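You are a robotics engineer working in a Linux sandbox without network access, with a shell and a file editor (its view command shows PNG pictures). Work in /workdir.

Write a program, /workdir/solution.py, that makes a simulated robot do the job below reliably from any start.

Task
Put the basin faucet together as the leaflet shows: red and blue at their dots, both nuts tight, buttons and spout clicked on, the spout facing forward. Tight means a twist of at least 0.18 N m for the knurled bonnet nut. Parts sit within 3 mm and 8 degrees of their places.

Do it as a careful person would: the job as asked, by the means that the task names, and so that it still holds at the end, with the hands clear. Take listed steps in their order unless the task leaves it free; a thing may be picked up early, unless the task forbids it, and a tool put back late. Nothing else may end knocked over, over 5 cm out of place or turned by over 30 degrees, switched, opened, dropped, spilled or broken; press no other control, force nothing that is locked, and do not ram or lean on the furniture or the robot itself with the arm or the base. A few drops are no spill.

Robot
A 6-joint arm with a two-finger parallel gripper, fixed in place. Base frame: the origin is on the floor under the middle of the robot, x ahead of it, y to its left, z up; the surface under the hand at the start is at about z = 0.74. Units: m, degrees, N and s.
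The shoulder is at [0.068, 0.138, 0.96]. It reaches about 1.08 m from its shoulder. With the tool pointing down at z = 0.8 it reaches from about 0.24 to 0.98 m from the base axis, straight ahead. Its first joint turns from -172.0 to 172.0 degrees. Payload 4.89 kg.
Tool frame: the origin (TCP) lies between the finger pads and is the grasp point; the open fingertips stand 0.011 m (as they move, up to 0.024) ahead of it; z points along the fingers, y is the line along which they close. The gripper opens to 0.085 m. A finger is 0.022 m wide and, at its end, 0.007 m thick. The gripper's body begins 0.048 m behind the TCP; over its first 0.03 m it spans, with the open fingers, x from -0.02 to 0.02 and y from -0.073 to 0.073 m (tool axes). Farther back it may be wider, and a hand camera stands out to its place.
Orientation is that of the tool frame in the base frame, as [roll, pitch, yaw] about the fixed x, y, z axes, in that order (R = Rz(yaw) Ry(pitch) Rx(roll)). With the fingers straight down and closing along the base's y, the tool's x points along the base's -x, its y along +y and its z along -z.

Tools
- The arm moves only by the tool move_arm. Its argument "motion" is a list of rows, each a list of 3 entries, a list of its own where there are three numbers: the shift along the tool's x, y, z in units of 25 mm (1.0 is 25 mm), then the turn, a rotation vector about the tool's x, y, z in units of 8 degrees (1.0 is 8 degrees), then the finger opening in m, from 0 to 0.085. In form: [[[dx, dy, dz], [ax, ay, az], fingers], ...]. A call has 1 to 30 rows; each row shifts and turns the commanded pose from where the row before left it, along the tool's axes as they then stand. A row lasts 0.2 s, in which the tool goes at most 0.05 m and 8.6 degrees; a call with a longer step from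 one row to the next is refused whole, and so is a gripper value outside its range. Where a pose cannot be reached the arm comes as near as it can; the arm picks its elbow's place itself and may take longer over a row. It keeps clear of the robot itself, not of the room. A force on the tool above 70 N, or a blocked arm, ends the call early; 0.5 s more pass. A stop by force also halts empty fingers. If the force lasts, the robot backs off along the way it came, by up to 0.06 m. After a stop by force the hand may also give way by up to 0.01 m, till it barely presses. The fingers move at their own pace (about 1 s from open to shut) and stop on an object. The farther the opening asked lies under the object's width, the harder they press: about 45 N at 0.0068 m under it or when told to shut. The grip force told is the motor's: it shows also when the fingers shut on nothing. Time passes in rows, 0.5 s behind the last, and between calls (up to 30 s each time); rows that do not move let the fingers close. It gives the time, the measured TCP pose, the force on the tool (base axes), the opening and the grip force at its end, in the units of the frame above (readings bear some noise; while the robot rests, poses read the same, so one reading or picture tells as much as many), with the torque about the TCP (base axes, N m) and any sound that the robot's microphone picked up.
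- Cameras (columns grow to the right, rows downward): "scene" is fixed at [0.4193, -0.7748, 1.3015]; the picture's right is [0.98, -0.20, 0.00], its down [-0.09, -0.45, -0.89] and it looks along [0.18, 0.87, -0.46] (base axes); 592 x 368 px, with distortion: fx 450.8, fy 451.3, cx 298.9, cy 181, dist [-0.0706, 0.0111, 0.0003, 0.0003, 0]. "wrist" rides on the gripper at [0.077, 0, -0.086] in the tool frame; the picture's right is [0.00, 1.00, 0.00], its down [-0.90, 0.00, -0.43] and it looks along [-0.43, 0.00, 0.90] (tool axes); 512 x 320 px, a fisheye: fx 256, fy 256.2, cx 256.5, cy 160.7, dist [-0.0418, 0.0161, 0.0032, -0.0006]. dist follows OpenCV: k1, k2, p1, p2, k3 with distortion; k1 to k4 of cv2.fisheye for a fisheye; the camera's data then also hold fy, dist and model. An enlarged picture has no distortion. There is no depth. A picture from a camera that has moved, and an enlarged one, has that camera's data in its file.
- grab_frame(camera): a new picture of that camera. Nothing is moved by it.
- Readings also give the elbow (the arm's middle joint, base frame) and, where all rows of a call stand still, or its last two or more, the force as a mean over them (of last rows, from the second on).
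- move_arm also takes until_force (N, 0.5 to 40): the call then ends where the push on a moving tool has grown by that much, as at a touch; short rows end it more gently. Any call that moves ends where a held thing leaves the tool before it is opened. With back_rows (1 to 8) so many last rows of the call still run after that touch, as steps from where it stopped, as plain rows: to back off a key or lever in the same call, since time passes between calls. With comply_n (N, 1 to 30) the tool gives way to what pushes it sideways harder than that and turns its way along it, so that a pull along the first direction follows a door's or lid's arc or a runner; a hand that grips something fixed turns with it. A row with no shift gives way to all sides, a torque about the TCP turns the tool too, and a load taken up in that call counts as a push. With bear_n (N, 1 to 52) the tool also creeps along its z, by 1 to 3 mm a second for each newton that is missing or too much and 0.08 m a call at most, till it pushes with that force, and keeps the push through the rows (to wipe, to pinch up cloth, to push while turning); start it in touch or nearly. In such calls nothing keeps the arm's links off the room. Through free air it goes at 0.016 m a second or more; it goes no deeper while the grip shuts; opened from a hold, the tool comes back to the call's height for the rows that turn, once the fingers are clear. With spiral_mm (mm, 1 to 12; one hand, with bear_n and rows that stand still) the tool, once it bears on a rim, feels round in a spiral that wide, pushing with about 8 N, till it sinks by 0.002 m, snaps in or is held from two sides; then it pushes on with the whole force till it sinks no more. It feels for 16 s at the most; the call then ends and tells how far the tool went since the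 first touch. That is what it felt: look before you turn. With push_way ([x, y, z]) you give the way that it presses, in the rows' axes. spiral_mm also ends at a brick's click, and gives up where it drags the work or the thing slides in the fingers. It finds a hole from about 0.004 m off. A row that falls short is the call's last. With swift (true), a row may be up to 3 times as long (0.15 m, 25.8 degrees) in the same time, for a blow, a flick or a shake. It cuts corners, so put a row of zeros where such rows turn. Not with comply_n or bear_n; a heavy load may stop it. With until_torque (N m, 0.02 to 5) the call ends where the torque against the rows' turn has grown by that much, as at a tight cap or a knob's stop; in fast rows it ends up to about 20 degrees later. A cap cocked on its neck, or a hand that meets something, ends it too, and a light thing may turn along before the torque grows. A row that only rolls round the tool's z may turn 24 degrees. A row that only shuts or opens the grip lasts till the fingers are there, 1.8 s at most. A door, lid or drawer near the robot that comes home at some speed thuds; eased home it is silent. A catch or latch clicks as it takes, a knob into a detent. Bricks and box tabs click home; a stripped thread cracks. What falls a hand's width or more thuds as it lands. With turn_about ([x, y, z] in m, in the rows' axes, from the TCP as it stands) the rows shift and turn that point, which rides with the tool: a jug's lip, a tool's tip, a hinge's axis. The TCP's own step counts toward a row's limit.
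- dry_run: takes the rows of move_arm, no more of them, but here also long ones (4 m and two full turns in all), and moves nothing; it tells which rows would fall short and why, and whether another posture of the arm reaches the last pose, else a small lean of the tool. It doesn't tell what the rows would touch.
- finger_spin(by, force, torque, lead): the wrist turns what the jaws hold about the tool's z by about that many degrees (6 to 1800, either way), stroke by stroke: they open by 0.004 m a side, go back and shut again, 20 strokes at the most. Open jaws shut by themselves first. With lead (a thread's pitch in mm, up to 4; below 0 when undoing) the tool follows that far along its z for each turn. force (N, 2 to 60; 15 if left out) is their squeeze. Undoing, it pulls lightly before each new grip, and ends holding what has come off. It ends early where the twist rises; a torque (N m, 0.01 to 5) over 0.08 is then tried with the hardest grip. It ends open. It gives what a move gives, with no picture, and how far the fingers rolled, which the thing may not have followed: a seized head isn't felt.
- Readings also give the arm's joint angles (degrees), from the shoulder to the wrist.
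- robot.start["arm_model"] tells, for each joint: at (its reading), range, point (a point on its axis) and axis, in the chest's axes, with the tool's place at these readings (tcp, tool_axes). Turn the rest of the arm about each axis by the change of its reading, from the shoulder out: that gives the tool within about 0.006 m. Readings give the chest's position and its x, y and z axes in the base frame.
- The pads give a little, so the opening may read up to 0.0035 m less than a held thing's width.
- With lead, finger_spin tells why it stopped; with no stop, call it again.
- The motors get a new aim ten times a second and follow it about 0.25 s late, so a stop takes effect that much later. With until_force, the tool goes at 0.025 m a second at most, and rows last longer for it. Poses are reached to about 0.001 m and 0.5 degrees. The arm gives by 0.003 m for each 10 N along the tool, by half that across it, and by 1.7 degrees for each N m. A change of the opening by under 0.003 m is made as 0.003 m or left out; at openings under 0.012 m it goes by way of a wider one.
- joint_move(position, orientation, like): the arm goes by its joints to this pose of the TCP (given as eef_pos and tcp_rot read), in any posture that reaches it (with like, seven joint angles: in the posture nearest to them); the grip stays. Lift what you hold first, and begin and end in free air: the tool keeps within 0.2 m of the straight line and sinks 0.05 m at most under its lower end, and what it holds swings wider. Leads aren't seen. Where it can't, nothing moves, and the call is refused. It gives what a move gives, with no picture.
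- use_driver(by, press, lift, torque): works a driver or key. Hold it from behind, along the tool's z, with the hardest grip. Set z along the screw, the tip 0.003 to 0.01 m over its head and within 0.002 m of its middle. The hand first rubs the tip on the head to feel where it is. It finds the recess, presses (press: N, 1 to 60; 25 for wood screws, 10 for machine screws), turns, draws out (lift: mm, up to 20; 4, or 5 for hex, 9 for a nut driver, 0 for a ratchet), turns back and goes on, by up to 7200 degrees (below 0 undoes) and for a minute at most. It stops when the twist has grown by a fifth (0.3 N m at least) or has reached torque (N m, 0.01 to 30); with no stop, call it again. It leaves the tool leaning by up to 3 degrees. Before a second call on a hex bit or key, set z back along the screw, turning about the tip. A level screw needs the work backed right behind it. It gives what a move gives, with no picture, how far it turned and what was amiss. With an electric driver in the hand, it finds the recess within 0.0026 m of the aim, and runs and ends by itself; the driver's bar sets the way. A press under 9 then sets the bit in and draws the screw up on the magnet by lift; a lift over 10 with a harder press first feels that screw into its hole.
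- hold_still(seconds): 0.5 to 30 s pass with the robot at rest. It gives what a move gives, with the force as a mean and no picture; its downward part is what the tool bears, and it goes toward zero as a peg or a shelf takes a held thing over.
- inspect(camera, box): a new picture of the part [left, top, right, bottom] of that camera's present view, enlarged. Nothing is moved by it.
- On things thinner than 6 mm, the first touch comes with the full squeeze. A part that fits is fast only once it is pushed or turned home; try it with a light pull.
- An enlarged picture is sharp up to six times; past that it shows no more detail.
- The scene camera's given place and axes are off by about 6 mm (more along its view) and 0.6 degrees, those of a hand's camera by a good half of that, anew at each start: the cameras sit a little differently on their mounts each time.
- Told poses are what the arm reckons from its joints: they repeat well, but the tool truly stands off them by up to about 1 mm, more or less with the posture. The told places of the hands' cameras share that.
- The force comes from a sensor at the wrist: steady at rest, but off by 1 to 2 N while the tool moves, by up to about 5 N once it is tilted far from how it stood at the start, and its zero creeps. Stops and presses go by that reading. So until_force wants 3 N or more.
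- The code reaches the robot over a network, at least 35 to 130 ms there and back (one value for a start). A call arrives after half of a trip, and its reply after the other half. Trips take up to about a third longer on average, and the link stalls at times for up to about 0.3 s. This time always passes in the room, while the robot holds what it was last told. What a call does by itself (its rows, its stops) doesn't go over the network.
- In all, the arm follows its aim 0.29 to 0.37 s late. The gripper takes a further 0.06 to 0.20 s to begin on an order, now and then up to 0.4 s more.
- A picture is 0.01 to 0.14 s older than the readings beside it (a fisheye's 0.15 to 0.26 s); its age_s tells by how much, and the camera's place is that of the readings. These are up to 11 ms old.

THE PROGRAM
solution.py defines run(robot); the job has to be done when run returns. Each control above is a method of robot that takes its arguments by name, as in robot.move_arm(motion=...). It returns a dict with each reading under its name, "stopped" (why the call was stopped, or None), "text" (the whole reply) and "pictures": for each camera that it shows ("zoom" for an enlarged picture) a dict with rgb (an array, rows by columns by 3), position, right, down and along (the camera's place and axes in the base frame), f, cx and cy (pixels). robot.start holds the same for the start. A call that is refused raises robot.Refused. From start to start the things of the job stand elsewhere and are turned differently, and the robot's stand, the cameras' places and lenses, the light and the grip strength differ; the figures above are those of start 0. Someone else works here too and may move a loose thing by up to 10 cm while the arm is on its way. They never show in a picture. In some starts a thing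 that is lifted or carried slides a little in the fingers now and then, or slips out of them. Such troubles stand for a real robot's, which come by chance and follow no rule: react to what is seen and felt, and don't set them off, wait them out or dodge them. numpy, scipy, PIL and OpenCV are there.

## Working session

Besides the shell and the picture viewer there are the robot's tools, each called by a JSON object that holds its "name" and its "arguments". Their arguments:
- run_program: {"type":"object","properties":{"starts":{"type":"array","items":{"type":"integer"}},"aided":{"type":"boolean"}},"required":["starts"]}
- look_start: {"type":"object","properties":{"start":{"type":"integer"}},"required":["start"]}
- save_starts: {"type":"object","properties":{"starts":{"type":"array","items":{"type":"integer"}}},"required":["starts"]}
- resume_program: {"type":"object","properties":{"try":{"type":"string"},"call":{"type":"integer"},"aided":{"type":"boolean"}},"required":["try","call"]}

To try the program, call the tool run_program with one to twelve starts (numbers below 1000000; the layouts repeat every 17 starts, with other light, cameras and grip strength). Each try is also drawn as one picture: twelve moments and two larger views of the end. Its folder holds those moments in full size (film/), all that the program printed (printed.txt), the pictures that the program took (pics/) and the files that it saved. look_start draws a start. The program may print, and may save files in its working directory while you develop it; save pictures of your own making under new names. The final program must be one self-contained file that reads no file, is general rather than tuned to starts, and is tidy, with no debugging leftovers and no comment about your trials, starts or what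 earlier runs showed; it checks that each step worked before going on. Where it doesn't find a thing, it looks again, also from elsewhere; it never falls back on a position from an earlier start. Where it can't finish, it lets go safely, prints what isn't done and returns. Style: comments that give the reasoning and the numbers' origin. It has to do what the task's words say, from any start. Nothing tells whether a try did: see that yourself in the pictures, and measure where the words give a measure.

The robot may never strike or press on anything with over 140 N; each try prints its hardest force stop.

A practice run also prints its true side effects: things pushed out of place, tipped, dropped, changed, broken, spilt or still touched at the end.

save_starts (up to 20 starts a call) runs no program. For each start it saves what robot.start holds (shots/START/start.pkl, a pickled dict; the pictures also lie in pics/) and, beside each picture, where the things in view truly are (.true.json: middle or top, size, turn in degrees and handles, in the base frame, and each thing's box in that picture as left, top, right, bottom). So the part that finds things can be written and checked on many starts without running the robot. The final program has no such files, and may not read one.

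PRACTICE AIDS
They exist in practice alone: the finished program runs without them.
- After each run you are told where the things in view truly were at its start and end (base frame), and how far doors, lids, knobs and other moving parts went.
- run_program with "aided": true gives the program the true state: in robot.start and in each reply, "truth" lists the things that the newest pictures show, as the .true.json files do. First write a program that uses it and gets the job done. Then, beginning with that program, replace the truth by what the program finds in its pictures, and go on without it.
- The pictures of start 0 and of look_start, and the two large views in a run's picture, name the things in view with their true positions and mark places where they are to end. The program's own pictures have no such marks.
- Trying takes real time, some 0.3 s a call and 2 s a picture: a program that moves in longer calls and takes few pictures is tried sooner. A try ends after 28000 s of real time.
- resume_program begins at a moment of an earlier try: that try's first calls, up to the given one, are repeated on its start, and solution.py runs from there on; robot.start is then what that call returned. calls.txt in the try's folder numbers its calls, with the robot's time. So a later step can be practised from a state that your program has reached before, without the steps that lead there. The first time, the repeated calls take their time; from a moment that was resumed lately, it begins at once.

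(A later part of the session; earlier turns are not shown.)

{"name": "run_program", "arguments": {"starts": [17,35,46,19,20,21,22,23], "aided": true}}

```text
start 17: the program ran to its end; ended at 1649 s after 728 calls; force stops 0; side effects: none; picture: runs/023_start17/film.png
truly, at the start (base frame, m): red valve cartridge middle [0.763, 0.181, 0.77], turned -2.0 degrees; chrome valve cover middle [0.661, 0.695, 0.76], turned 68.0 degrees; cross handle middle [0.702, 0.522, 0.748], turned -14.0 degrees; blue valve cartridge middle [0.432, 0.444, 0.77], turned 21.0 degrees; chrome valve cover middle [0.837, -0.281, 0.76], turned 115.0 degrees; cross handle middle [0.774, -0.134, 0.748], turned 95.0 degrees; black spout seal middle [0.854, -0.131, 0.744], turned -157.0 degrees; drain lift rod middle [0.76, 0.459, 0.793], turned -65.0 degrees; knurled bonnet nut middle [0.49, 0.527, 0.748], turned 145.0 degrees; red index button middle [0.563, 0.43, 0.746], turned -32.0 degrees; knurled bonnet nut middle [0.724, -0.003, 0.748], turned 49.0 degrees; faucet spout middle [0.833, 0.315, 0.799], turned -169.0 degrees
truly, at the end (base frame, m): chrome valve cover middle [0.673, 0.111, 0.79], turned 19.0 degrees; cross handle middle [0.674, 0.112, 0.821], turned -78.0 degrees; chrome valve cover middle [0.635, 0.309, 0.79], turned 157.0 degrees; cross handle middle [0.634, 0.308, 0.821], turned 101.0 degrees; black spout seal middle [0.648, 0.209, 0.779], turned -118.0 degrees; drain lift rod middle [0.76, 0.459, 0.793], turned -65.0 degrees; red index button middle [0.635, 0.308, 0.835], turned -51.0 degrees; blue index button middle [0.674, 0.112, 0.835], turned 89.0 degrees; faucet spout middle [0.601, 0.198, 0.835], turned -78.0 degrees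; spout rest middle [0.795, 0.383, 0.768], turned -65.0 degrees
                                                                                                                                                                                                                                                                                                                                                                                                                                                                                                                                                                                                                                                                                                                                                                                                                                                                                                                                                                                                                                                                                                                                                                                                                                                                                                                                                                                                                                                                                                                                                                                                                                                                                                                                                                                                                                                                                                                                                                                                                                                                                                                                                                                                                      
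The cold nut: it does not sit right.; The spout: it does not sit right.; The spout: it does not sit right.; The spout: it does not sit right.; The spout: it does not sit right.; The spout: it does not sit right.; The spout: it does not sit right.; Stopped: the spout could not be put on. Not done: spout, lift rod
END mounted 11 t 1649.0 calls 728 pics 176 cpu 168

start 35: the program ran to its end; ended at 1941 s after 836 calls; force stops 1, the hardest at 309 N; side effects: none; picture: runs/023_start35/film.png
truly, at the start (base frame, m): red valve cartridge middle [0.465, 0.527, 0.77], turned 21.0 degrees; chrome valve cover middle [0.314, 0.857, 0.76], turned 149.0 degrees; cross handle middle [0.371, 0.429, 0.748], turned -3.0 degrees; blue valve cartridge middle [0.241, 0.566, 0.77], turned -153.0 degrees; chrome valve cover middle [0.745, 0.634, 0.76], turned 161.0 degrees; cross handle middle [0.813, 0.458, 0.748], turned 50.0 degrees; black spout seal middle [0.667, 0.484, 0.744], turned -124.0 degrees; drain lift rod middle [0.404, 0.798, 0.793], turned -5.0 degrees; knurled bonnet nut middle [0.187, 0.701, 0.748], turned 145.0 degrees; red index button middle [0.403, 0.55, 0.746], turned 152.0 degrees; knurled bonnet nut middle [0.922, 0.597, 0.748], turned -37.0 degrees; blue index button middle [0.798, 0.551, 0.746], turned 16.0 degrees; faucet spout middle [0.443, 0.863, 0.758], turned 70.0 degrees; spout rest middle [0.488, 0.79, 0.768], turned -5.0 degrees
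truly, at the end (base frame, m): chrome valve cover middle [0.458, 0.622, 0.79], turned 137.0 degrees; cross handle middle [0.459, 0.622, 0.821], turned -12.0 degrees; chrome valve cover middle [0.655, 0.58, 0.79], turned 153.0 degrees; cross handle middle [0.654, 0.58, 0.821], turned 78.0 degrees; black spout seal middle [0.531, 0.589, 0.777], turned -21.0 degrees; drain lift rod middle [0.404, 0.798, 0.793], turned -5.0 degrees; red index button middle [0.459, 0.622, 0.835], turned 170.0 degrees; blue index button middle [0.654, 0.58, 0.835], turned 53.0 degrees; faucet spout middle [0.577, 0.585, 0.776], turned -153.0 degrees; spout rest middle [0.488, 0.79, 0.768], turned -5.0 degrees; leaflet middle [0.843, 0.873, 0.873], turned -13.0 degrees
                                                                                                                                                                                                                                                                                                                                                                                                                                                                                                                                                                                                                                                                                                                                                                                                                                                                                                                                                                                                                                                                                                                                                                                                                                                                                                                                                                                                                                                                                                                                                                                                                                                                                                        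                                                                                                                                                                                                                                                                                                                                                                      
The cold handle: it slipped out of the fingers.; The seal: it does not sit right.; The seal: it does not sit right.; The spout: it is no longer where it was seen.; The spout: it did not stay on its seat.; The spout: it did not stay on its seat.; The spout: the fingers did not close on it.; The spout: the fingers did not close on it.; The spout: there is no way to take hold of it.; Stopped: the spout could not be put on. Not done: spout, lift rod
END mounted 11 t 1940.8 calls 836 pics 205 cpu 278

start 46: the program ran to its end; ended at 37 s after 23 calls; force stops 0; side effects: none; picture: runs/023_start46/film.png
truly, at the start (base frame, m): red valve cartridge middle [0.531, 0.654, 0.77], turned -174.0 degrees; chrome valve cover middle [0.048, 0.485, 0.76], turned -62.0 degrees; cross handle middle [0.073, 0.617, 0.748], turned 165.0 degrees; blue valve cartridge middle [0.194, 0.549, 0.77], turned -105.0 degrees; chrome valve cover middle [0.63, 0.69, 0.76], turned -134.0 degrees; cross handle middle [0.723, 0.678, 0.748], turned -143.0 degrees; black spout seal middle [0.645, 0.388, 0.744], turned -7.0 degrees; drain lift rod middle [0.216, 0.714, 0.793], turned 7.0 degrees; knurled bonnet nut middle [0.188, 0.435, 0.748], turned -150.0 degrees; red index button middle [0.198, 0.491, 0.746], turned 149.0 degrees; knurled bonnet nut middle [0.808, 0.546, 0.748], turned 164.0 degrees; blue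 index button middle [0.643, 0.535, 0.746], turned -4.0 degrees; faucet spout middle [0.262, 0.666, 0.796], turned 30.0 degrees; spout rest middle [0.301, 0.723, 0.768], turned 6.0 degrees
truly, at the end (base frame, m): red valve cartridge middle [0.531, 0.654, 0.77], turned -174.0 degrees; chrome valve cover middle [0.048, 0.485, 0.76], turned -62.0 degrees; cross handle middle [0.073, 0.617, 0.748], turned 165.0 degrees; blue valve cartridge middle [0.194, 0.549, 0.77], turned -105.0 degrees; chrome valve cover middle [0.63, 0.69, 0.76], turned -134.0 degrees; cross handle middle [0.723, 0.678, 0.748], turned -143.0 degrees; black spout seal middle [0.645, 0.388, 0.744], turned -7.0 degrees; drain lift rod middle [0.216, 0.714, 0.793], turned 7.0 degrees; knurled bonnet nut middle [0.188, 0.435, 0.748], turned -150.0 degrees; red index button middle [0.198, 0.491, 0.746], turned 149.0 degrees; knurled bonnet nut middle [0.808, 0.546, 0.748], turned 164.0 degrees; blue index button middle [0.643, 0.535, 0.746], turned -4.0 degrees; faucet spout middle [0.262, 0.666, 0.796], turned 30.0 degrees; spout rest middle [0.301, 0.723, 0.768], turned 6.0 degrees; leaflet middle [0.545, 0.898, 0.873], turned -7.0 degrees
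                                                                                                                                                                                                                                                                                                                                                                                                                                                                                                                                                                                                                                                                                                                                                                                                                                                                                                                                                                                                                                                                                                                                                                                                                                                                                                                                                                                                                                                                                                                                                                                                                                                                                                                                                                                                                                                                                                                                                                                                                                                                                                                                                                                                                                                                                                                                                                                                                                         
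over, hot nut, cold nut, hot cartridge, cold cartridge, hot button, cold button, seal, hot handle, cold handle
END mounted 0 t 37.2 calls 22 pics 7 cpu 7

start 19: the program ran to its end; ended at 1264 s after 603 calls; force stops 0; side effects: none; picture: runs/023_start19/film.png
truly, at the start (base frame, m): red valve cartridge middle [0.746, 0.441, 0.77], turned 50.0 degrees; chrome valve cover middle [0.095, 0.629, 0.76], turned -65.0 degrees; cross handle middle [0.193, 0.44, 0.748], turned -142.0 degrees; blue valve cartridge middle [0.347, 0.767, 0.77], turned 100.0 degrees; chrome valve cover middle [0.604, 0.535, 0.76], turned -89.0 degrees; cross handle middle [0.705, 0.237, 0.748], turned -93.0 degrees; black spout seal middle [0.609, 0.274, 0.744], turned 139.0 degrees; drain lift rod middle [0.262, 0.671, 0.793], turned -25.0 degrees; knurled bonnet nut middle [0.071, 0.443, 0.748], turned 78.0 degrees; red index button middle [0.248, 0.546, 0.746], turned 127.0 degrees; knurled bonnet nut middle [0.678, 0.489, 0.748], turned -30.0 degrees; blue index button middle [0.534, 0.526, 0.746], turned -132.0 degrees; faucet spout middle [0.366, 0.614, 0.76], turned -26.0 degrees; spout rest middle [0.338, 0.635, 0.768], turned -25.0 degrees
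truly, at the end (base frame, m): red valve cartridge middle [0.353, 0.477, 0.806], turned 77.0 degrees; chrome valve cover middle [0.095, 0.629, 0.76], turned -65.0 degrees; cross handle middle [0.193, 0.44, 0.748], turned -142.0 degrees; blue valve cartridge middle [0.547, 0.431, 0.806], turned 77.0 degrees; chrome valve cover middle [0.604, 0.535, 0.76], turned -89.0 degrees; cross handle middle [0.705, 0.237, 0.748], turned -93.0 degrees; black spout seal middle [0.609, 0.274, 0.744], turned 139.0 degrees; drain lift rod middle [0.262, 0.671, 0.793], turned -25.0 degrees; knurled bonnet nut middle [-0.05, 0.489, 0.748], turned 75.0 degrees; red index button middle [0.248, 0.546, 0.746], turned 127.0 degrees; knurled bonnet nut middle [0.678, 0.489, 0.748], turned -30.0 degrees; blue index button middle [0.534, 0.526, 0.746], turned -132.0 degrees; faucet spout middle [0.366, 0.614, 0.76], turned -26.0 degrees; spout rest middle [0.338, 0.635, 0.768], turned -25.0 degrees
                                                                                                                                                                                                                                                                                                                                                                                                                                                                                                                                                                                                                                                                                                                                                                                                                                                                                                                                                                                                                                                                                                                                                                                                                                                                                                                                                                                                                                                                 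                                                                                                                                                                                                                                                                                                                                                                                                                                                                                                                                                                                                                          
The hot nut: the fingers did not close on it.; The hot nut: it could not be brought into a good grip.; The hot nut: it could not be brought into a good grip.; The hot nut: it could not be brought into a good grip.; The hot nut: it could not be brought into a good grip.; The hot nut: it could not be brought into a good grip.; ut, lift rod, hot cover, cold cover, hot nut, cold nut, hot button, cold button, seal, hot handle, cold handle
END mounted 2 t 1264.4 calls 603 pics 134 cpu 161

start 20: the program ran to its end; ended at 1591 s after 686 calls; force stops 0; side effects: none; picture: runs/023_start20/film.png
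truly, at the start (base frame, m): red valve cartridge middle [0.745, 0.754, 0.77], turned -76.0 degrees; chrome valve cover middle [0.156, 0.887, 0.76], turned -6.0 degrees; cross handle middle [-0.045, 0.652, 0.748], turned 48.0 degrees; blue valve cartridge middle [0.075, 0.678, 0.77], turned -164.0 degrees; chrome valve cover middle [0.77, 0.562, 0.76], turned 124.0 degrees; cross handle middle [0.613, 0.856, 0.748], turned -131.0 degrees; black spout seal middle [0.301, 0.546, 0.744], turned 60.0 degrees; drain lift rod middle [0.343, 0.863, 0.793], turned -20.0 degrees; knurled bonnet nut middle [0.154, 0.496, 0.748], turned 156.0 degrees; red index button middle [0.183, 0.668, 0.746], turned 133.0 degrees; knurled bonnet nut middle [0.625, 0.493, 0.748], turned 72.0 degrees; blue index button middle [0.678, 0.657, 0.746], turned -66.0 degrees; faucet spout middle [0.465, 0.803, 0.779], turned -98.0 degrees
truly, at the end (base frame, m): chrome valve cover middle [0.348, 0.682, 0.79], turned -41.0 degrees; cross handle middle [0.349, 0.682, 0.821], turned -6.0 degrees; chrome valve cover middle [0.548, 0.664, 0.79], turned 149.0 degrees; cross handle middle [0.548, 0.665, 0.821], turned 177.0 degrees; black spout seal middle [0.447, 0.667, 0.779], turned 61.0 degrees; drain lift rod middle [0.451, 0.7, 0.813], turned -5.0 degrees; red index button middle [0.349, 0.682, 0.835], turned 128.0 degrees; blue index button middle [0.548, 0.665, 0.835], turned -70.0 degrees; faucet spout middle [0.442, 0.619, 0.835], turned -7.0 degrees; spout rest middle [0.422, 0.834, 0.768], turned -20.0 degrees
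                                                                                                                                                                                                                                                                                                                                                                                                                                                                                                                                                                                                                                                                                                                                                                                                                                                                                                                                                                                                                                                                                                                                                                                                                                                                                                                                                                                                                                                                                                                                                                                                                                                                                                                                                                                                                                                                                                                                                                                                                                                                                                                                                                                                                                                                                                                                                                                                                                                         
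The hot nut: the fingers did not close on it.; The spout: it did not stay on its seat.
END mounted 13 t 1591.3 calls 686 pics 168 cpu 201

start 21: the program ran to its end; ended at 1173 s after 613 calls; force stops 0; side effects: none; picture: runs/023_start21/film.png
truly, at the start (base frame, m): red valve cartridge middle [0.496, 0.501, 0.77], turned 60.0 degrees; chrome valve cover middle [0.181, 0.815, 0.76], turned 171.0 degrees; cross handle middle [0.293, 0.869, 0.748], turned -156.0 degrees; blue valve cartridge middle [0.358, 0.574, 0.77], turned -76.0 degrees; chrome valve cover middle [0.852, 0.625, 0.76], turned 35.0 degrees; cross handle middle [0.941, 0.414, 0.748], turned -77.0 degrees; black spout seal middle [0.643, 0.461, 0.744], turned 43.0 degrees; drain lift rod middle [0.525, 0.687, 0.793], turned -15.0 degrees; knurled bonnet nut middle [0.343, 0.488, 0.748], turned -1.0 degrees; red index button middle [0.46, 0.768, 0.746], turned -146.0 degrees; knurled bonnet nut middle [0.858, 0.45, 0.748], turned 89.0 degrees; blue index button middle [0.815, 0.5, 0.746], turned -84.0 degrees; faucet spout middle [0.601, 0.749, 0.76], turned 45.0 degrees
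truly, at the end (base frame, m): red valve cartridge middle [0.495, 0.596, 0.806], turned 77.0 degrees; chrome valve cover middle [0.181, 0.815, 0.76], turned 171.0 degrees; cross handle middle [0.293, 0.869, 0.748], turned -156.0 degrees; blue valve cartridge middle [0.69, 0.547, 0.806], turned -104.0 degrees; chrome valve cover middle [0.852, 0.625, 0.76], turned 35.0 degrees; cross handle middle [0.941, 0.414, 0.748], turned -77.0 degrees; black spout seal middle [0.643, 0.461, 0.744], turned 43.0 degrees; drain lift rod middle [0.525, 0.687, 0.793], turned -15.0 degrees; knurled bonnet nut middle [0.343, 0.488, 0.748], turned -1.0 degrees; red index button middle [0.46, 0.768, 0.746], turned -146.0 degrees; knurled bonnet nut middle [0.724, 0.323, 0.748], turned 68.0 degrees; blue index button middle [0.815, 0.5, 0.746], turned -84.0 degrees; faucet spout middle [0.601, 0.749, 0.76], turned 45.0 degrees; spout rest middle [0.606, 0.665, 0.768], turned -15.0 degrees
                                                                                                                                                                                                                                                                                                                                                                                                                                                                                                                                                                                                                                                                                                                                                                                                                                                                                                                                                                                                                                                                                                                                                                                                                                                                                                                                                                                                                                                                      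                                                                                                                                                                                                                                                                                                                                                                                                                                                                                                                                                                                                                                  
The hot nut: it could not be brought into a good grip.; The hot nut: it slipped out of the fingers.; The hot nut: it could not be brought into a good grip.; The hot nut: it slipped out of the fingers.; The hot nut: it could not be brought into a good grip.; The hot nut: it could not be brought into a good grip.; ut, lift rod, hot cover, cold cover, hot nut, cold nut, hot button, cold button, seal, hot handle, cold handle
END mounted 2 t 1173.3 calls 613 pics 143 cpu 164

start 22: the program ran to its end; ended at 1204 s after 625 calls; force stops 0; side effects: none; picture: runs/023_start22/film.png
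truly, at the start (base frame, m): red valve cartridge middle [0.918, 0.282, 0.77], turned -149.0 degrees; chrome valve cover middle [0.444, 0.539, 0.76], turned 67.0 degrees; cross handle middle [0.65, 0.619, 0.748], turned -123.0 degrees; blue valve cartridge middle [0.464, 0.643, 0.77], turned 105.0 degrees; chrome valve cover middle [0.907, 0.082, 0.76], turned 160.0 degrees; cross handle middle [0.785, 0.076, 0.748], turned -70.0 degrees; black spout seal middle [0.831, 0.299, 0.744], turned 72.0 degrees; drain lift rod middle [0.654, 0.474, 0.793], turned -41.0 degrees; knurled bonnet nut middle [0.424, 0.37, 0.748], turned -158.0 degrees; red index button middle [0.505, 0.45, 0.746], turned 41.0 degrees; knurled bonnet nut middle [0.957, -0.017, 0.748], turned -143.0 degrees; blue index button middle [1.101, 0.163, 0.746], turned 21.0 degrees; faucet spout middle [0.681, 0.434, 0.761], turned 172.0 degrees
truly, at the end (base frame, m): red valve cartridge middle [0.667, 0.298, 0.806], turned -129.0 degrees; chrome valve cover middle [0.444, 0.539, 0.76], turned 67.0 degrees; cross handle middle [0.65, 0.619, 0.748], turned -123.0 degrees; blue valve cartridge middle [0.824, 0.173, 0.806], turned 51.0 degrees; chrome valve cover middle [0.907, 0.082, 0.76], turned 160.0 degrees; cross handle middle [0.785, 0.076, 0.748], turned -70.0 degrees; black spout seal middle [0.831, 0.299, 0.744], turned 72.0 degrees; drain lift rod middle [0.654, 0.474, 0.793], turned -41.0 degrees; red index button middle [0.505, 0.45, 0.746], turned 41.0 degrees; knurled bonnet nut middle [0.793, -0.08, 0.748], turned -149.0 degrees; blue index button middle [1.101, 0.163, 0.746], turned 21.0 degrees; faucet spout middle [0.681, 0.434, 0.761], turned 172.0 degrees
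                                                                                                                                                                                                                                                                                                                                                                                                                                                                                                                                                                                                                                                                                                                                                                                                                                                                                                                                                                                                                                                                                                                                                                                                                                                                                                                                                                                                                                                                                                                                                                                                                                                                                                                                                                                                                                                                                                                                                                                                                                                                                  
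The hot nut: it could not be brought into a good grip.; The hot nut: it could not be brought into a good grip.; The hot nut: it could not be brought into a good grip.; The hot nut: it could not be brought into a good grip.; The hot nut: it could not be brought into a good grip.; The hot nut: it could not be brought into a good grip.; ut, lift rod, hot cover, cold cover, hot nut, cold nut, hot button, cold button, seal, hot handle, cold handle
END mounted 2 t 1203.5 calls 625 pics 136 cpu 166

start 23: the program ran to its end; ended at 1413 s after 666 calls; force stops 0; side effects: none; picture: runs/023_start23/film.png
truly, at the start (base frame, m): red valve cartridge middle [0.282, 0.588, 0.77], turned -33.0 degrees; chrome valve cover middle [0.118, 0.458, 0.76], turned -55.0 degrees; cross handle middle [-0.105, 0.472, 0.748], turned -57.0 degrees; blue valve cartridge middle [0.093, 0.537, 0.77], turned -156.0 degrees; chrome valve cover middle [0.456, 0.506, 0.76], turned -142.0 degrees; cross handle middle [0.556, 0.827, 0.748], turned -169.0 degrees; black spout seal middle [0.291, 0.786, 0.744], turned 127.0 degrees; drain lift rod middle [0.066, 0.853, 0.793], turned -2.0 degrees; knurled bonnet nut middle [-0.016, 0.67, 0.748], turned -13.0 degrees; red index button middle [0.003, 0.778, 0.746], turned 2.0 degrees; knurled bonnet nut middle [0.589, 0.621, 0.748], turned -134.0 degrees; blue index button middle [0.498, 0.772, 0.746], turned -123.0 degrees; faucet spout middle [0.119, 0.838, 0.764], turned -3.0 degrees
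truly, at the end (base frame, m): red valve cartridge middle [0.176, 0.662, 0.805], turned 1.0 degrees; chrome valve cover middle [0.118, 0.458, 0.76], turned -55.0 degrees; cross handle middle [-0.105, 0.472, 0.748], turned -57.0 degrees; blue valve cartridge middle [0.376, 0.669, 0.806], turned -178.0 degrees; chrome valve cover middle [0.456, 0.506, 0.76], turned -142.0 degrees; cross handle middle [0.556, 0.827, 0.748], turned -169.0 degrees; black spout seal middle [0.291, 0.786, 0.744], turned 127.0 degrees; drain lift rod middle [0.066, 0.853, 0.793], turned -2.0 degrees; knurled bonnet nut middle [0.175, 0.662, 0.793], turned -48.0 degrees; red index button middle [0.003, 0.778, 0.746], turned 2.0 degrees; knurled bonnet nut middle [0.603, 0.501, 0.748], turned -135.0 degrees; blue index button middle [0.498, 0.772, 0.746], turned -123.0 degrees; faucet spout middle [0.119, 0.838, 0.764], turned -3.0 degrees
                                                                                                                                                                                                                                                                                                                                                                                                                                                                                                                                                                                                                                                                                                                                                                                                                                                                                                                                                                                                                                                                                                                                                                                                                                                                                                                                                                                                                                                                                                                             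                                                                                                                                                                                                                                                                                                                                                                                                                                                                                                                                               
The cold nut: it could not be brought into a good grip.; The cold nut: it could not be brought into a good grip.; The cold nut: it could not be brought into a good grip.; The cold nut: it could not be brought into a good grip.; The cold nut: it could not be brought into a good grip.; The cold nut: it could not be brought into a good grip.; done: spout, lift rod, hot cover, cold cover, cold nut, hot button, cold button, seal, hot handle, cold handle
END mounted 3 t 1413.0 calls 666 pics 146 cpu 176
```

```bash
cd /workdir; sed -n '/==== seal/,$p' runs/023_start35/printed.txt | cut -c1-175 | grep -v "^ *$" | grep -v "plan:.*-> *$\|fit check_held\|unload" | head -90
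```

```text
==== seal #480 cpu 115
            fit refit (0.756,<seal [666.07 484.37   4.  ] up1.00 yaw-0 err[-0.9  0.4 -0. ]>)
1191.6 #486 p118 confirm:seal -> True <seal [666.07 484.37   4.  ] up1.00 yaw-0 err[-0.9  0.4 -0. ]>
1191.6 #486 p118 plan:seal -> Plan(0.52 w0.049 work [ 0.    0.   24.82] z[ 0.  0. -1.]) 
            fit close_on (0.793,<seal [666.98 483.24   4.  ] up1.00 yaw-0 err[-0.  -0.8 -0. ]>)
1204.0 #490 p119  feel:7 -> False tip 4.3 F[-0.1  2.1  0. ] w0.0493 g0.1  
1205.6 #491 p119 close_on:seal ->  [-0.16  0.   25.9 ] axis[  0.    0.  -57.3] <seal [665.6  484.44   4.  ] up1.00 yaw-0 err[-1.4  0.4  0. ]>
1209.0 #492 p119 feel:14 -> False held@[131.26 -91.54  47.9 ] F[ 1.2  2.  -1.5] w0.0244 g2.9  
1214.1 #495 p120 check_held: ->  [-3.06  0.   31.76] axis[  2.47  -0.11 -57.25] <seal [553.2  597.61  70.14] up1.00 yaw18 err[-0.8  3.6 -5.9]>
1217.9 #497 p120 feel:4,0.002 -> False held@[ 0.13 -6.21 59.44] F[ 0.8  2.  -0.6] w0.0244 g3.3  
1224.2 #500 p120  feel:12 -> False tip 118.9 F[ 1.1  2.2 -0.9] w0.0493 g0.1  
1224.2 #500 p120 plan:seal -> Plan(1.53 w0.024 work [ 0.    0.   31.84] z[ 0.  0. -1.]) 
1233.4 #503 p120 feel:5,0.003 -> False tip 40.0 F[ 1.1  1.8 -0.5] w0.0212 g0.0  
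1236.8 #504 p120 bear:26 ->  tip 35.1 F[-2.8 -1.  25.6] w0.0188 g6.3  
1239.6 #505 p120 bear:26 ->  tip 35.1 F[-2.1 -1.  26.4] w0.0191 g4.8  
            !! move_arm None stopped in row 4: the held thing left the tool; the commanded pose is now the measured one
1245.0 #508 p120 feel:12 -> False tip 84.6 F[ 1.   2.5 -1.6] w0.0212 g0.2  
            fit sits (0.0986,<seal [554.58 594.93  38.1 ] up1.00 yaw-102 err[  0.6   0.9 -37.9]>)
1259.5 #517 p123 sits:seal -> False [ 0.07 -0.15 -0.89 -1.22  1.86  0.17]
The seal: it does not sit right.
            fit refit (0.101,<seal [555.02 595.25  36.33] up1.00 yaw-102 err[  1.    1.2 -39.7]>)
            fit refit (0,<seal [554.58 594.93   4.  ] up1.00 yaw0 err[26.6 50.9 -0. ]>)
            fit refit (0,<seal [554.58 594.93  15.5 ] up0.00 yaw90 err[26.6 50.9 11.5]>)
1270.0 #523 p125 confirm:seal -> False <seal [554.58 594.93  38.1 ] up1.00 yaw-102 err[  0.6   0.9 -37.9]>
1294.6 #538 p130 search:seal,0.6 -> 0.733 <seal [527.76 544.63   4.  ] up1.00 yaw-0 err[-0.2  0.6 -0. ]>
            fit refit (0.812,<seal [528.4  544.09   4.  ] up1.00 yaw-0 err[ 0.4  0.1 -0. ]>)
1308.2 #544 p132 confirm:seal -> True <seal [528.4  544.09   4.  ] up1.00 yaw-0 err[ 0.4  0.1 -0. ]>
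1308.2 #544 p132 plan:seal -> Plan(1.27 w0.049 work [ 0.    0.   24.82] z[ 0.  0. -1.]) 
            fit close_on (0.772,<seal [528.05 543.74   4.  ] up1.00 yaw-0 err[ 0.  -0.3 -0. ]>)
1319.0 #548 p133  feel:7 -> False tip 3.7 F[ 0.5  2.6 -0.3] w0.0493 g0.0  
            !! move_arm None stopped in row 1: the held thing left the tool; the commanded pose is now the measured one
1321.6 #550 p133 close_on:seal ->  [ 0.38  0.   25.2 ] axis[  0.    0.  -57.3] <seal [528.6  544.04   4.  ] up1.00 yaw0 err[ 0.6  0.  -0. ]>
1325.0 #551 p133 feel:14 -> False held@[-15.04 -61.2   49.3 ] F[ 0.9  2.5 -1.5] w0.0235 g3.3  
1329.4 #554 p134 check_held: ->  [-2.56 -0.01 29.58] axis[ -1.97  -0.1  -57.27] <seal [554.86 598.4   71.02] up1.00 yaw18 err[-0.1  2.4 -5. ]>
1333.1 #556 p134 feel:4,0.002 -> False held@[ 0.21 -6.08 59.11] F[ 0.7  2.  -0.6] w0.0235 g3.3  
1339.0 #559 p134  feel:12 -> False tip 116.4 F[ 1.2  2.7 -1.3] w0.0493 g0.0  
1339.0 #559 p134 plan:seal -> Plan(1.53 w0.024 work [ 0.    0.   31.84] z[ 0.  0. -1.]) 
1346.7 #562 p134 feel:5,0.003 -> True tip 67.5 F[1.8 2.1 0.5] w0.0215 g1.1  in row 11: the force on the tool changed b
1349.4 #563 p134 bear:26 ->  tip 66.6 F[-3.3 -1.5 26.6] w0.0229 g6.2  
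1352.2 #564 p134 bear:38 ->  tip 66.1 F[-4.4  0.1 37.5] w0.0235 g8.4  
1355.0 #565 p134 bear:46 ->  tip 66.0 F[-6.1 -1.9 47.3] w0.0241 g10.1  
1357.8 #566 p134 bear:52 ->  tip 65.8 F[-6.9 -2.6 51.4] w0.0244 g11.3  
1360.5 #567 p134 bear:52 ->  tip 65.8 F[-7.1 -2.5 51. ] w0.0244 g11.5  
1364.0 #568 p134 bear:52 ->  tip 63.9 F[-8.  -1.2 51. ] w0.0255 g22.6  
            !! move_arm None stopped in row 7: the held thing left the tool; the commanded pose is now the measured one
1369.9 #571 p134 feel:12 -> False tip 113.1 F[ 0.8  2.4 -1.2] w0.0215 g0.0  
            fit sits (0.425,<seal [554.03 594.8   46.54] up1.00 yaw-102 err[  0.    3.8 -11.5]>)
1384.8 #580 p137 sits:seal -> False [ 0.28 -0.39  7.54  2.66  2.26 -0.37]
The seal: it does not sit right.
            fit refit (0.552,<seal [554.35 594.47  45.55] up1.00 yaw-102 err[  0.3   3.5 -12.5]>)
            fit refit (0,<seal [554.03 594.8    4.  ] up1.00 yaw0 err[  0.    3.8 -54. ]>)
            fit refit (0,<seal [554.03 594.8   15.5 ] up0.00 yaw90 err[  0.    3.8 -42.5]>)
1394.5 #586 p139 confirm:seal -> True <seal [554.35 594.47  45.55] up1.00 yaw-102 err[  0.3   3.5 -12.5]>
1394.5 #586 p139 plan:seal -> Plan(1.54 w0.024 work [ 0.    0.   31.84] z[ 0.  0. -1.]) 
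1404.0 #589 p139 feel:5,0.003 -> True tip 60.4 F[1.1 1.2 0.6] w0.0215 g0.2  in row 14: the force on the tool changed b
1406.8 #590 p139 bear:26 ->  tip 58.2 F[-1.7 -1.8 23.6] w0.0212 g4.6  
            !! move_arm None stopped in row 3: the held thing left the tool; the commanded pose is now the measured one
1410.7 #592 p139 bear:38 ->  tip 53.1 F[-0.4 -5.5 36.3] w0.022 g7.9  
            !! move_arm None stopped in row 10: the force on the tool passed its limit at 309 N (the readings are from after the stop); the commanded pose is now the measured 
1414.0 #593 p139 bear:46 ->  tip 64.1 F[-4.3 -7.  14.8] w0.0235 g5.4  in row 10: the force on the tool passed it
1417.4 #594 p139 bear:52 ->  tip 62.1 F[-11.6 -21.7  53. ] w0.0261 g24.1  
1420.2 #595 p139 bear:52 ->  tip 62.1 F[-11.  -21.5  50.9] w0.0261 g23.8  
1422.9 #596 p139 bear:52 ->  tip 62.1 F[-11.4 -21.9  53. ] w0.0261 g24.0  
            !! move_arm None stopped in row 6: the held thing left the tool; the commanded pose is now the measured one
1429.2 #599 p139 feel:12 -> False tip 111.5 F[ 1.3  2.  -1. ] w0.0197 g0.0  
            fit sits (0.42,<seal [554.49 595.09  37.48] up1.00 yaw-102 err[20.5  7.1 -6.5]>)
1443.9 #608 p142 sits:seal -> True [ 0.08 -0.1  -1.52  1.28 -0.27 -0.16]
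The seal is on.
==== spout #608 cpu 140
            fit refit (0.647,<spout [441.58 865.81  14.89] up0.17 yaw12 err[-1.4  2.8 -3.1]>)
1471.1 #626 p148 confirm:spout -> True <spout [441.58 865.81  14.89] up0.17 yaw12 err[-1.4  2.8 -3.1]>
1471.1 #626 p148  plan:spout -> Plan(1.27 w0.041 other [ 0.   16.7  61.19] z[-0.   -0.97 -0.26]) 
            fit close_on (0.643,<spout [440.57 865.76  14.89] up0.17 yaw12 err[-2.4  2.8 -3.1]>)
1481.7 #630 p149   feel:7 -> False tip 16.3 F[ 0.6  1.9 -0.1] w0.0415 g0.1  
1483.7 #631 p149  close_on:spout ->  [54.93 -0.   32.87] axis[-55.35   0.   -14.83] <spout [441.49 865.86  15.  ] up0.17 yaw12 err[-1.5  2.9 -3. ]>
1487.5 #632 p149  feel:14 -> False held@[-232.87  261.36   60.82] F[ 0.7  2.2 -2.3] w0.0229 g37.9  
1493.6 #635 p150  check_held: ->  [52.35  0.02 31.63] axis[-55.7   -0.09 -13.46] <spout [273.15 701.99  39.5 ] up-0.02 yaw30 err[-1.9  3.  -3.5]>
1499.8 #637 p150  feel:4,0.002 -> True held@[-369.57   47.76   12.47] F[ 1.   2.4 -2.6] w0.0229 g37.9  in row 16: the force on the tool changed b
1504.6 #639 p150   feel:12 -> False tip 56.9 F[ 0.9  2.2 -1.2] w0.0409 g0.1  
1504.6 #639 p150 set_aside:spout ->  
            fit refit (0.616,<spout [270.76 704.57  11.18] up-0.06 yaw28 err[-2.2  2.6 -1.8]>)
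1533.5 #657 p156 confirm:spout -> True <spout [270.76 704.57  11.18] up-0.06 yaw28 err[-2.2  2.6 -1.8]>
1533.5 #657 p156 plan:spout -> Plan(2.73 w0.041 other [ 0.   16.26 55.42] z[-0.   -0.79 -0.61]) 
            fit close_on (0.807,<spout [270.04 709.17  11.18] up-0.06 yaw28 err[-3.   7.2 -1.8]>)
The spout: it is no longer where it was seen.
1545.5 #663 p157  feel:12 -> False tip 80.2 F[0.3 1.8 0.2] w0.0415 g0.0  
            fit refit (0.59,<spout [271.31 704.53  11.2 ] up-0.06 yaw28 err[-1.7  2.5 -1.8]>)
1573.0 #681 p163  find_spout: -> (0.644,<spout [271.34 705.25  11.29] up-0.03 yaw28 err[-1.7  3.2 -1.7]>) 
1573.0 #681 p163 confirm:spout -> True <spout [271.34 705.25  11.29] up-0.03 yaw28 err[-1.7  3.2 -1.7]>
1573.0 #681 p163 plan:spout -> Plan(2.58 w0.041 other [ 0.   12.72 67.08] z[-0.   -0.61 -0.79]) 
```

```bash
cd /workdir; cut -c1-200 runs/023_start46/printed.txt | grep -v "^ *$" | head; echo; sed -n '/==== hot nut/,$p' runs/023_start22/printed.txt | cut -c1-170 | grep -E "confirm|plan" | head -12; echo;  sed -n '/==== cold nut/,/==== hot cover/p' runs/023_start17/printed.txt | cut -c1-170 | grep -E "spin|sits|feel:4|bear"; grep -E "sits:|find_base" runs/023_start17/printed.txt | cut -c1-120
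```

```text
  24.6 #21 p7  base_guess: -> (0.79,<base [429.38 534.04  30.  ] up1.00 yaw-6>) 
Stopped: row 1 steps farther than a row can; nothing moved. Not done: spout, lift rod, hot cover, cold cover, hot nut, cold nut, hot cartridge, cold cartridge, hot button, cold button, seal, hot handl
over, hot nut, cold nut, hot cartridge, cold cartridge, hot button, cold button, seal, hot handle, cold handle
END mounted 0 t 37.2 calls 22 pics 7 cpu 7

 315.5 #157 p42 confirm:hot nut -> True <nut [956.64 -16.12   7.7 ] up1.00 yaw0 err[-0.4  0.9 -0.3]>
 315.5 #157 p42 plan:hot nut ->  
 315.5 #157 p42  plan:hot nut -> Plan(0.52 w0.054 other [ 0.    0.   24.11] z[ 0.  0. -1.]) 
 353.2 #176 p46 confirm:hot nut -> True <nut [793.73 -79.73   7.7 ] up1.00 yaw0 err[-0.3  0.3 -0.3]>
 353.2 #176 p46 plan:hot nut ->  
 353.2 #176 p46  plan:hot nut -> Plan(0.50 w0.054 other [ 0.    0.   24.11] z[ 0.  0. -1.]) 
 389.3 #195 p50 confirm:hot nut -> True <nut [792.75 -79.88   7.7 ] up1.00 yaw0 err[-0.3  0.1 -0.3]>
 389.3 #195 p50 plan:hot nut ->  
 389.3 #195 p50  plan:hot nut -> Plan(0.50 w0.054 other [ 0.    0.   24.11] z[ 0.  0. -1.]) 
 425.2 #214 p54 confirm:hot nut -> True <nut [792.64 -80.17   7.7 ] up1.00 yaw0 err[-0.4  0.8 -0.3]>
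 425.2 #214 p54 plan:hot nut ->  
 425.2 #214 p54  plan:hot nut -> Plan(0.50 w0.054 other [ 0.    0.   24.11] z[ 0.  0. -1.]) 

 523.0 #200 p53 feel:4,0.002 -> True held@[99.36 -0.99 56.13] F[ 0.3  0.  -1. ] w0.0356 g23.4  in row 26: the force on the tool changed b
            !! move_arm None stopped in row 10: it sank and bears again, or is held from two sides; the commanded pose is now the measured one
 527.4 #201 p53 bear:10 ->  held@[100.56  -0.09  45.55] F[ 0.7 -0.4  1.1] w0.0352 g22.6  in row 10: it sank and bears again, or is 
 529.6 #203 p53 feel:4,0.002 -> True held@[100.56  -0.09  45.55] F[ 0.3  0.1 -0.2] w0.0352 g22.2  in row 2: the force on the tool changed by
            spin [0.6785, 0.1095, 0.8136] 1.0 the twist at the wrist rose to the torque asked for None
            fit sits (0.742,<nut [673.24 114.14  57.19] up1.00 yaw-168 err[-0.8  2.1  0.2]>)
 563.4 #214 p56 sits:cold nut -> False [ 0.66 -1.13  5.09 -1.31 -0.68  0.04]
 587.2 #226 p59  feel:4,0.002 -> True held@[101.12  -0.75  50.68] F[ 0.2 -0.4 -0.2] w0.0364 g24.3  in row 3: the force on the tool changed by
            spin [0.6744, 0.1125, 0.8146] 1027.0 the twist at the wrist rose to the torque asked for None
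            fit sits (0.804,<nut [674.09 113.4   52.4 ] up1.00 yaw-168 err[ 0.1  1.4 -0.6]>)
 682.6 #237 p62 sits:cold nut -> True [-0.13 -0.17  0.3  -0.83  0.09 -0.02]
  69.2 #42 p14 find_base: ->  [653.91 211.28 -78.42] mount [ 0.93  0.47  6.34  6.19 -1.18 -5.7 ]
 244.0 #119 p35 sits:hot cartridge -> True [-0.35  0.01  0.77 -0.78  1.    1.  ]
 327.4 #154 p42 sits:cold cartridge -> True [-0.18 -0.17  0.93 -0.79  0.84  1.83]
 479.2 #183 p49 sits:hot nut -> True [-0.4  -0.4   0.66 -1.2   0.14 -0.03]
 563.4 #214 p56 sits:cold nut -> False [ 0.66 -1.13  5.09 -1.31 -0.68  0.04]
 682.6 #237 p62 sits:cold nut -> True [-0.13 -0.17  0.3  -0.83  0.09 -0.02]
 749.5 #267 p69 sits:hot cover -> True [-1.   -0.53  0.09 -0.21 -0.38  0.  ]
 858.2 #318 p80 sits:cold cover -> True [ 1.08  0.28 -0.17 -0.4  -0.28  0.02]
 916.8 #346 p87 sits:hot handle -> True [ 0.38 -0.49 -0.09 -0.39 -1.78  0.02]
 975.4 #374 p94 sits:cold handle -> True [-0.38 -0.29 -0.44 -0.59  0.2   0.14]
1055.1 #412 p101 sits:hot button -> True [-0.33  0.58 -0.82  0.24 -0.21  0.01]
1135.8 #450 p108 sits:cold button -> True [ 0.44  0.06 -1.08 -0.01 -0.11  0.  ]
1214.0 #486 p115 sits:seal -> True [ 0.13 -0.44 -0.16  0.64  0.96  0.05]
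1297.7 #533 p126 sits:spout -> False [ 0.12 -0.15 -3.71  0.18 -1.86  0.78]
1367.9 #572 p136 sits:spout -> False [ 0.54 -0.39 -3.67  0.08 -2.1   0.8 ]
1438.5 #611 p146 sits:spout -> False [ 0.32 -0.11 -3.69  0.12 -2.1   0.6 ]
1508.3 #650 p156 sits:spout -> False [ 0.22  1.77 -3.68  0.82 -1.91  0.09]
1578.7 #689 p166 sits:spout -> False [-0.14  0.16 -3.64  0.49 -1.65  0.93]
1649.0 #728 p176 sits:spout -> False [ 0.48 -0.12 -3.72  0.14 -2.1   0.74]
```

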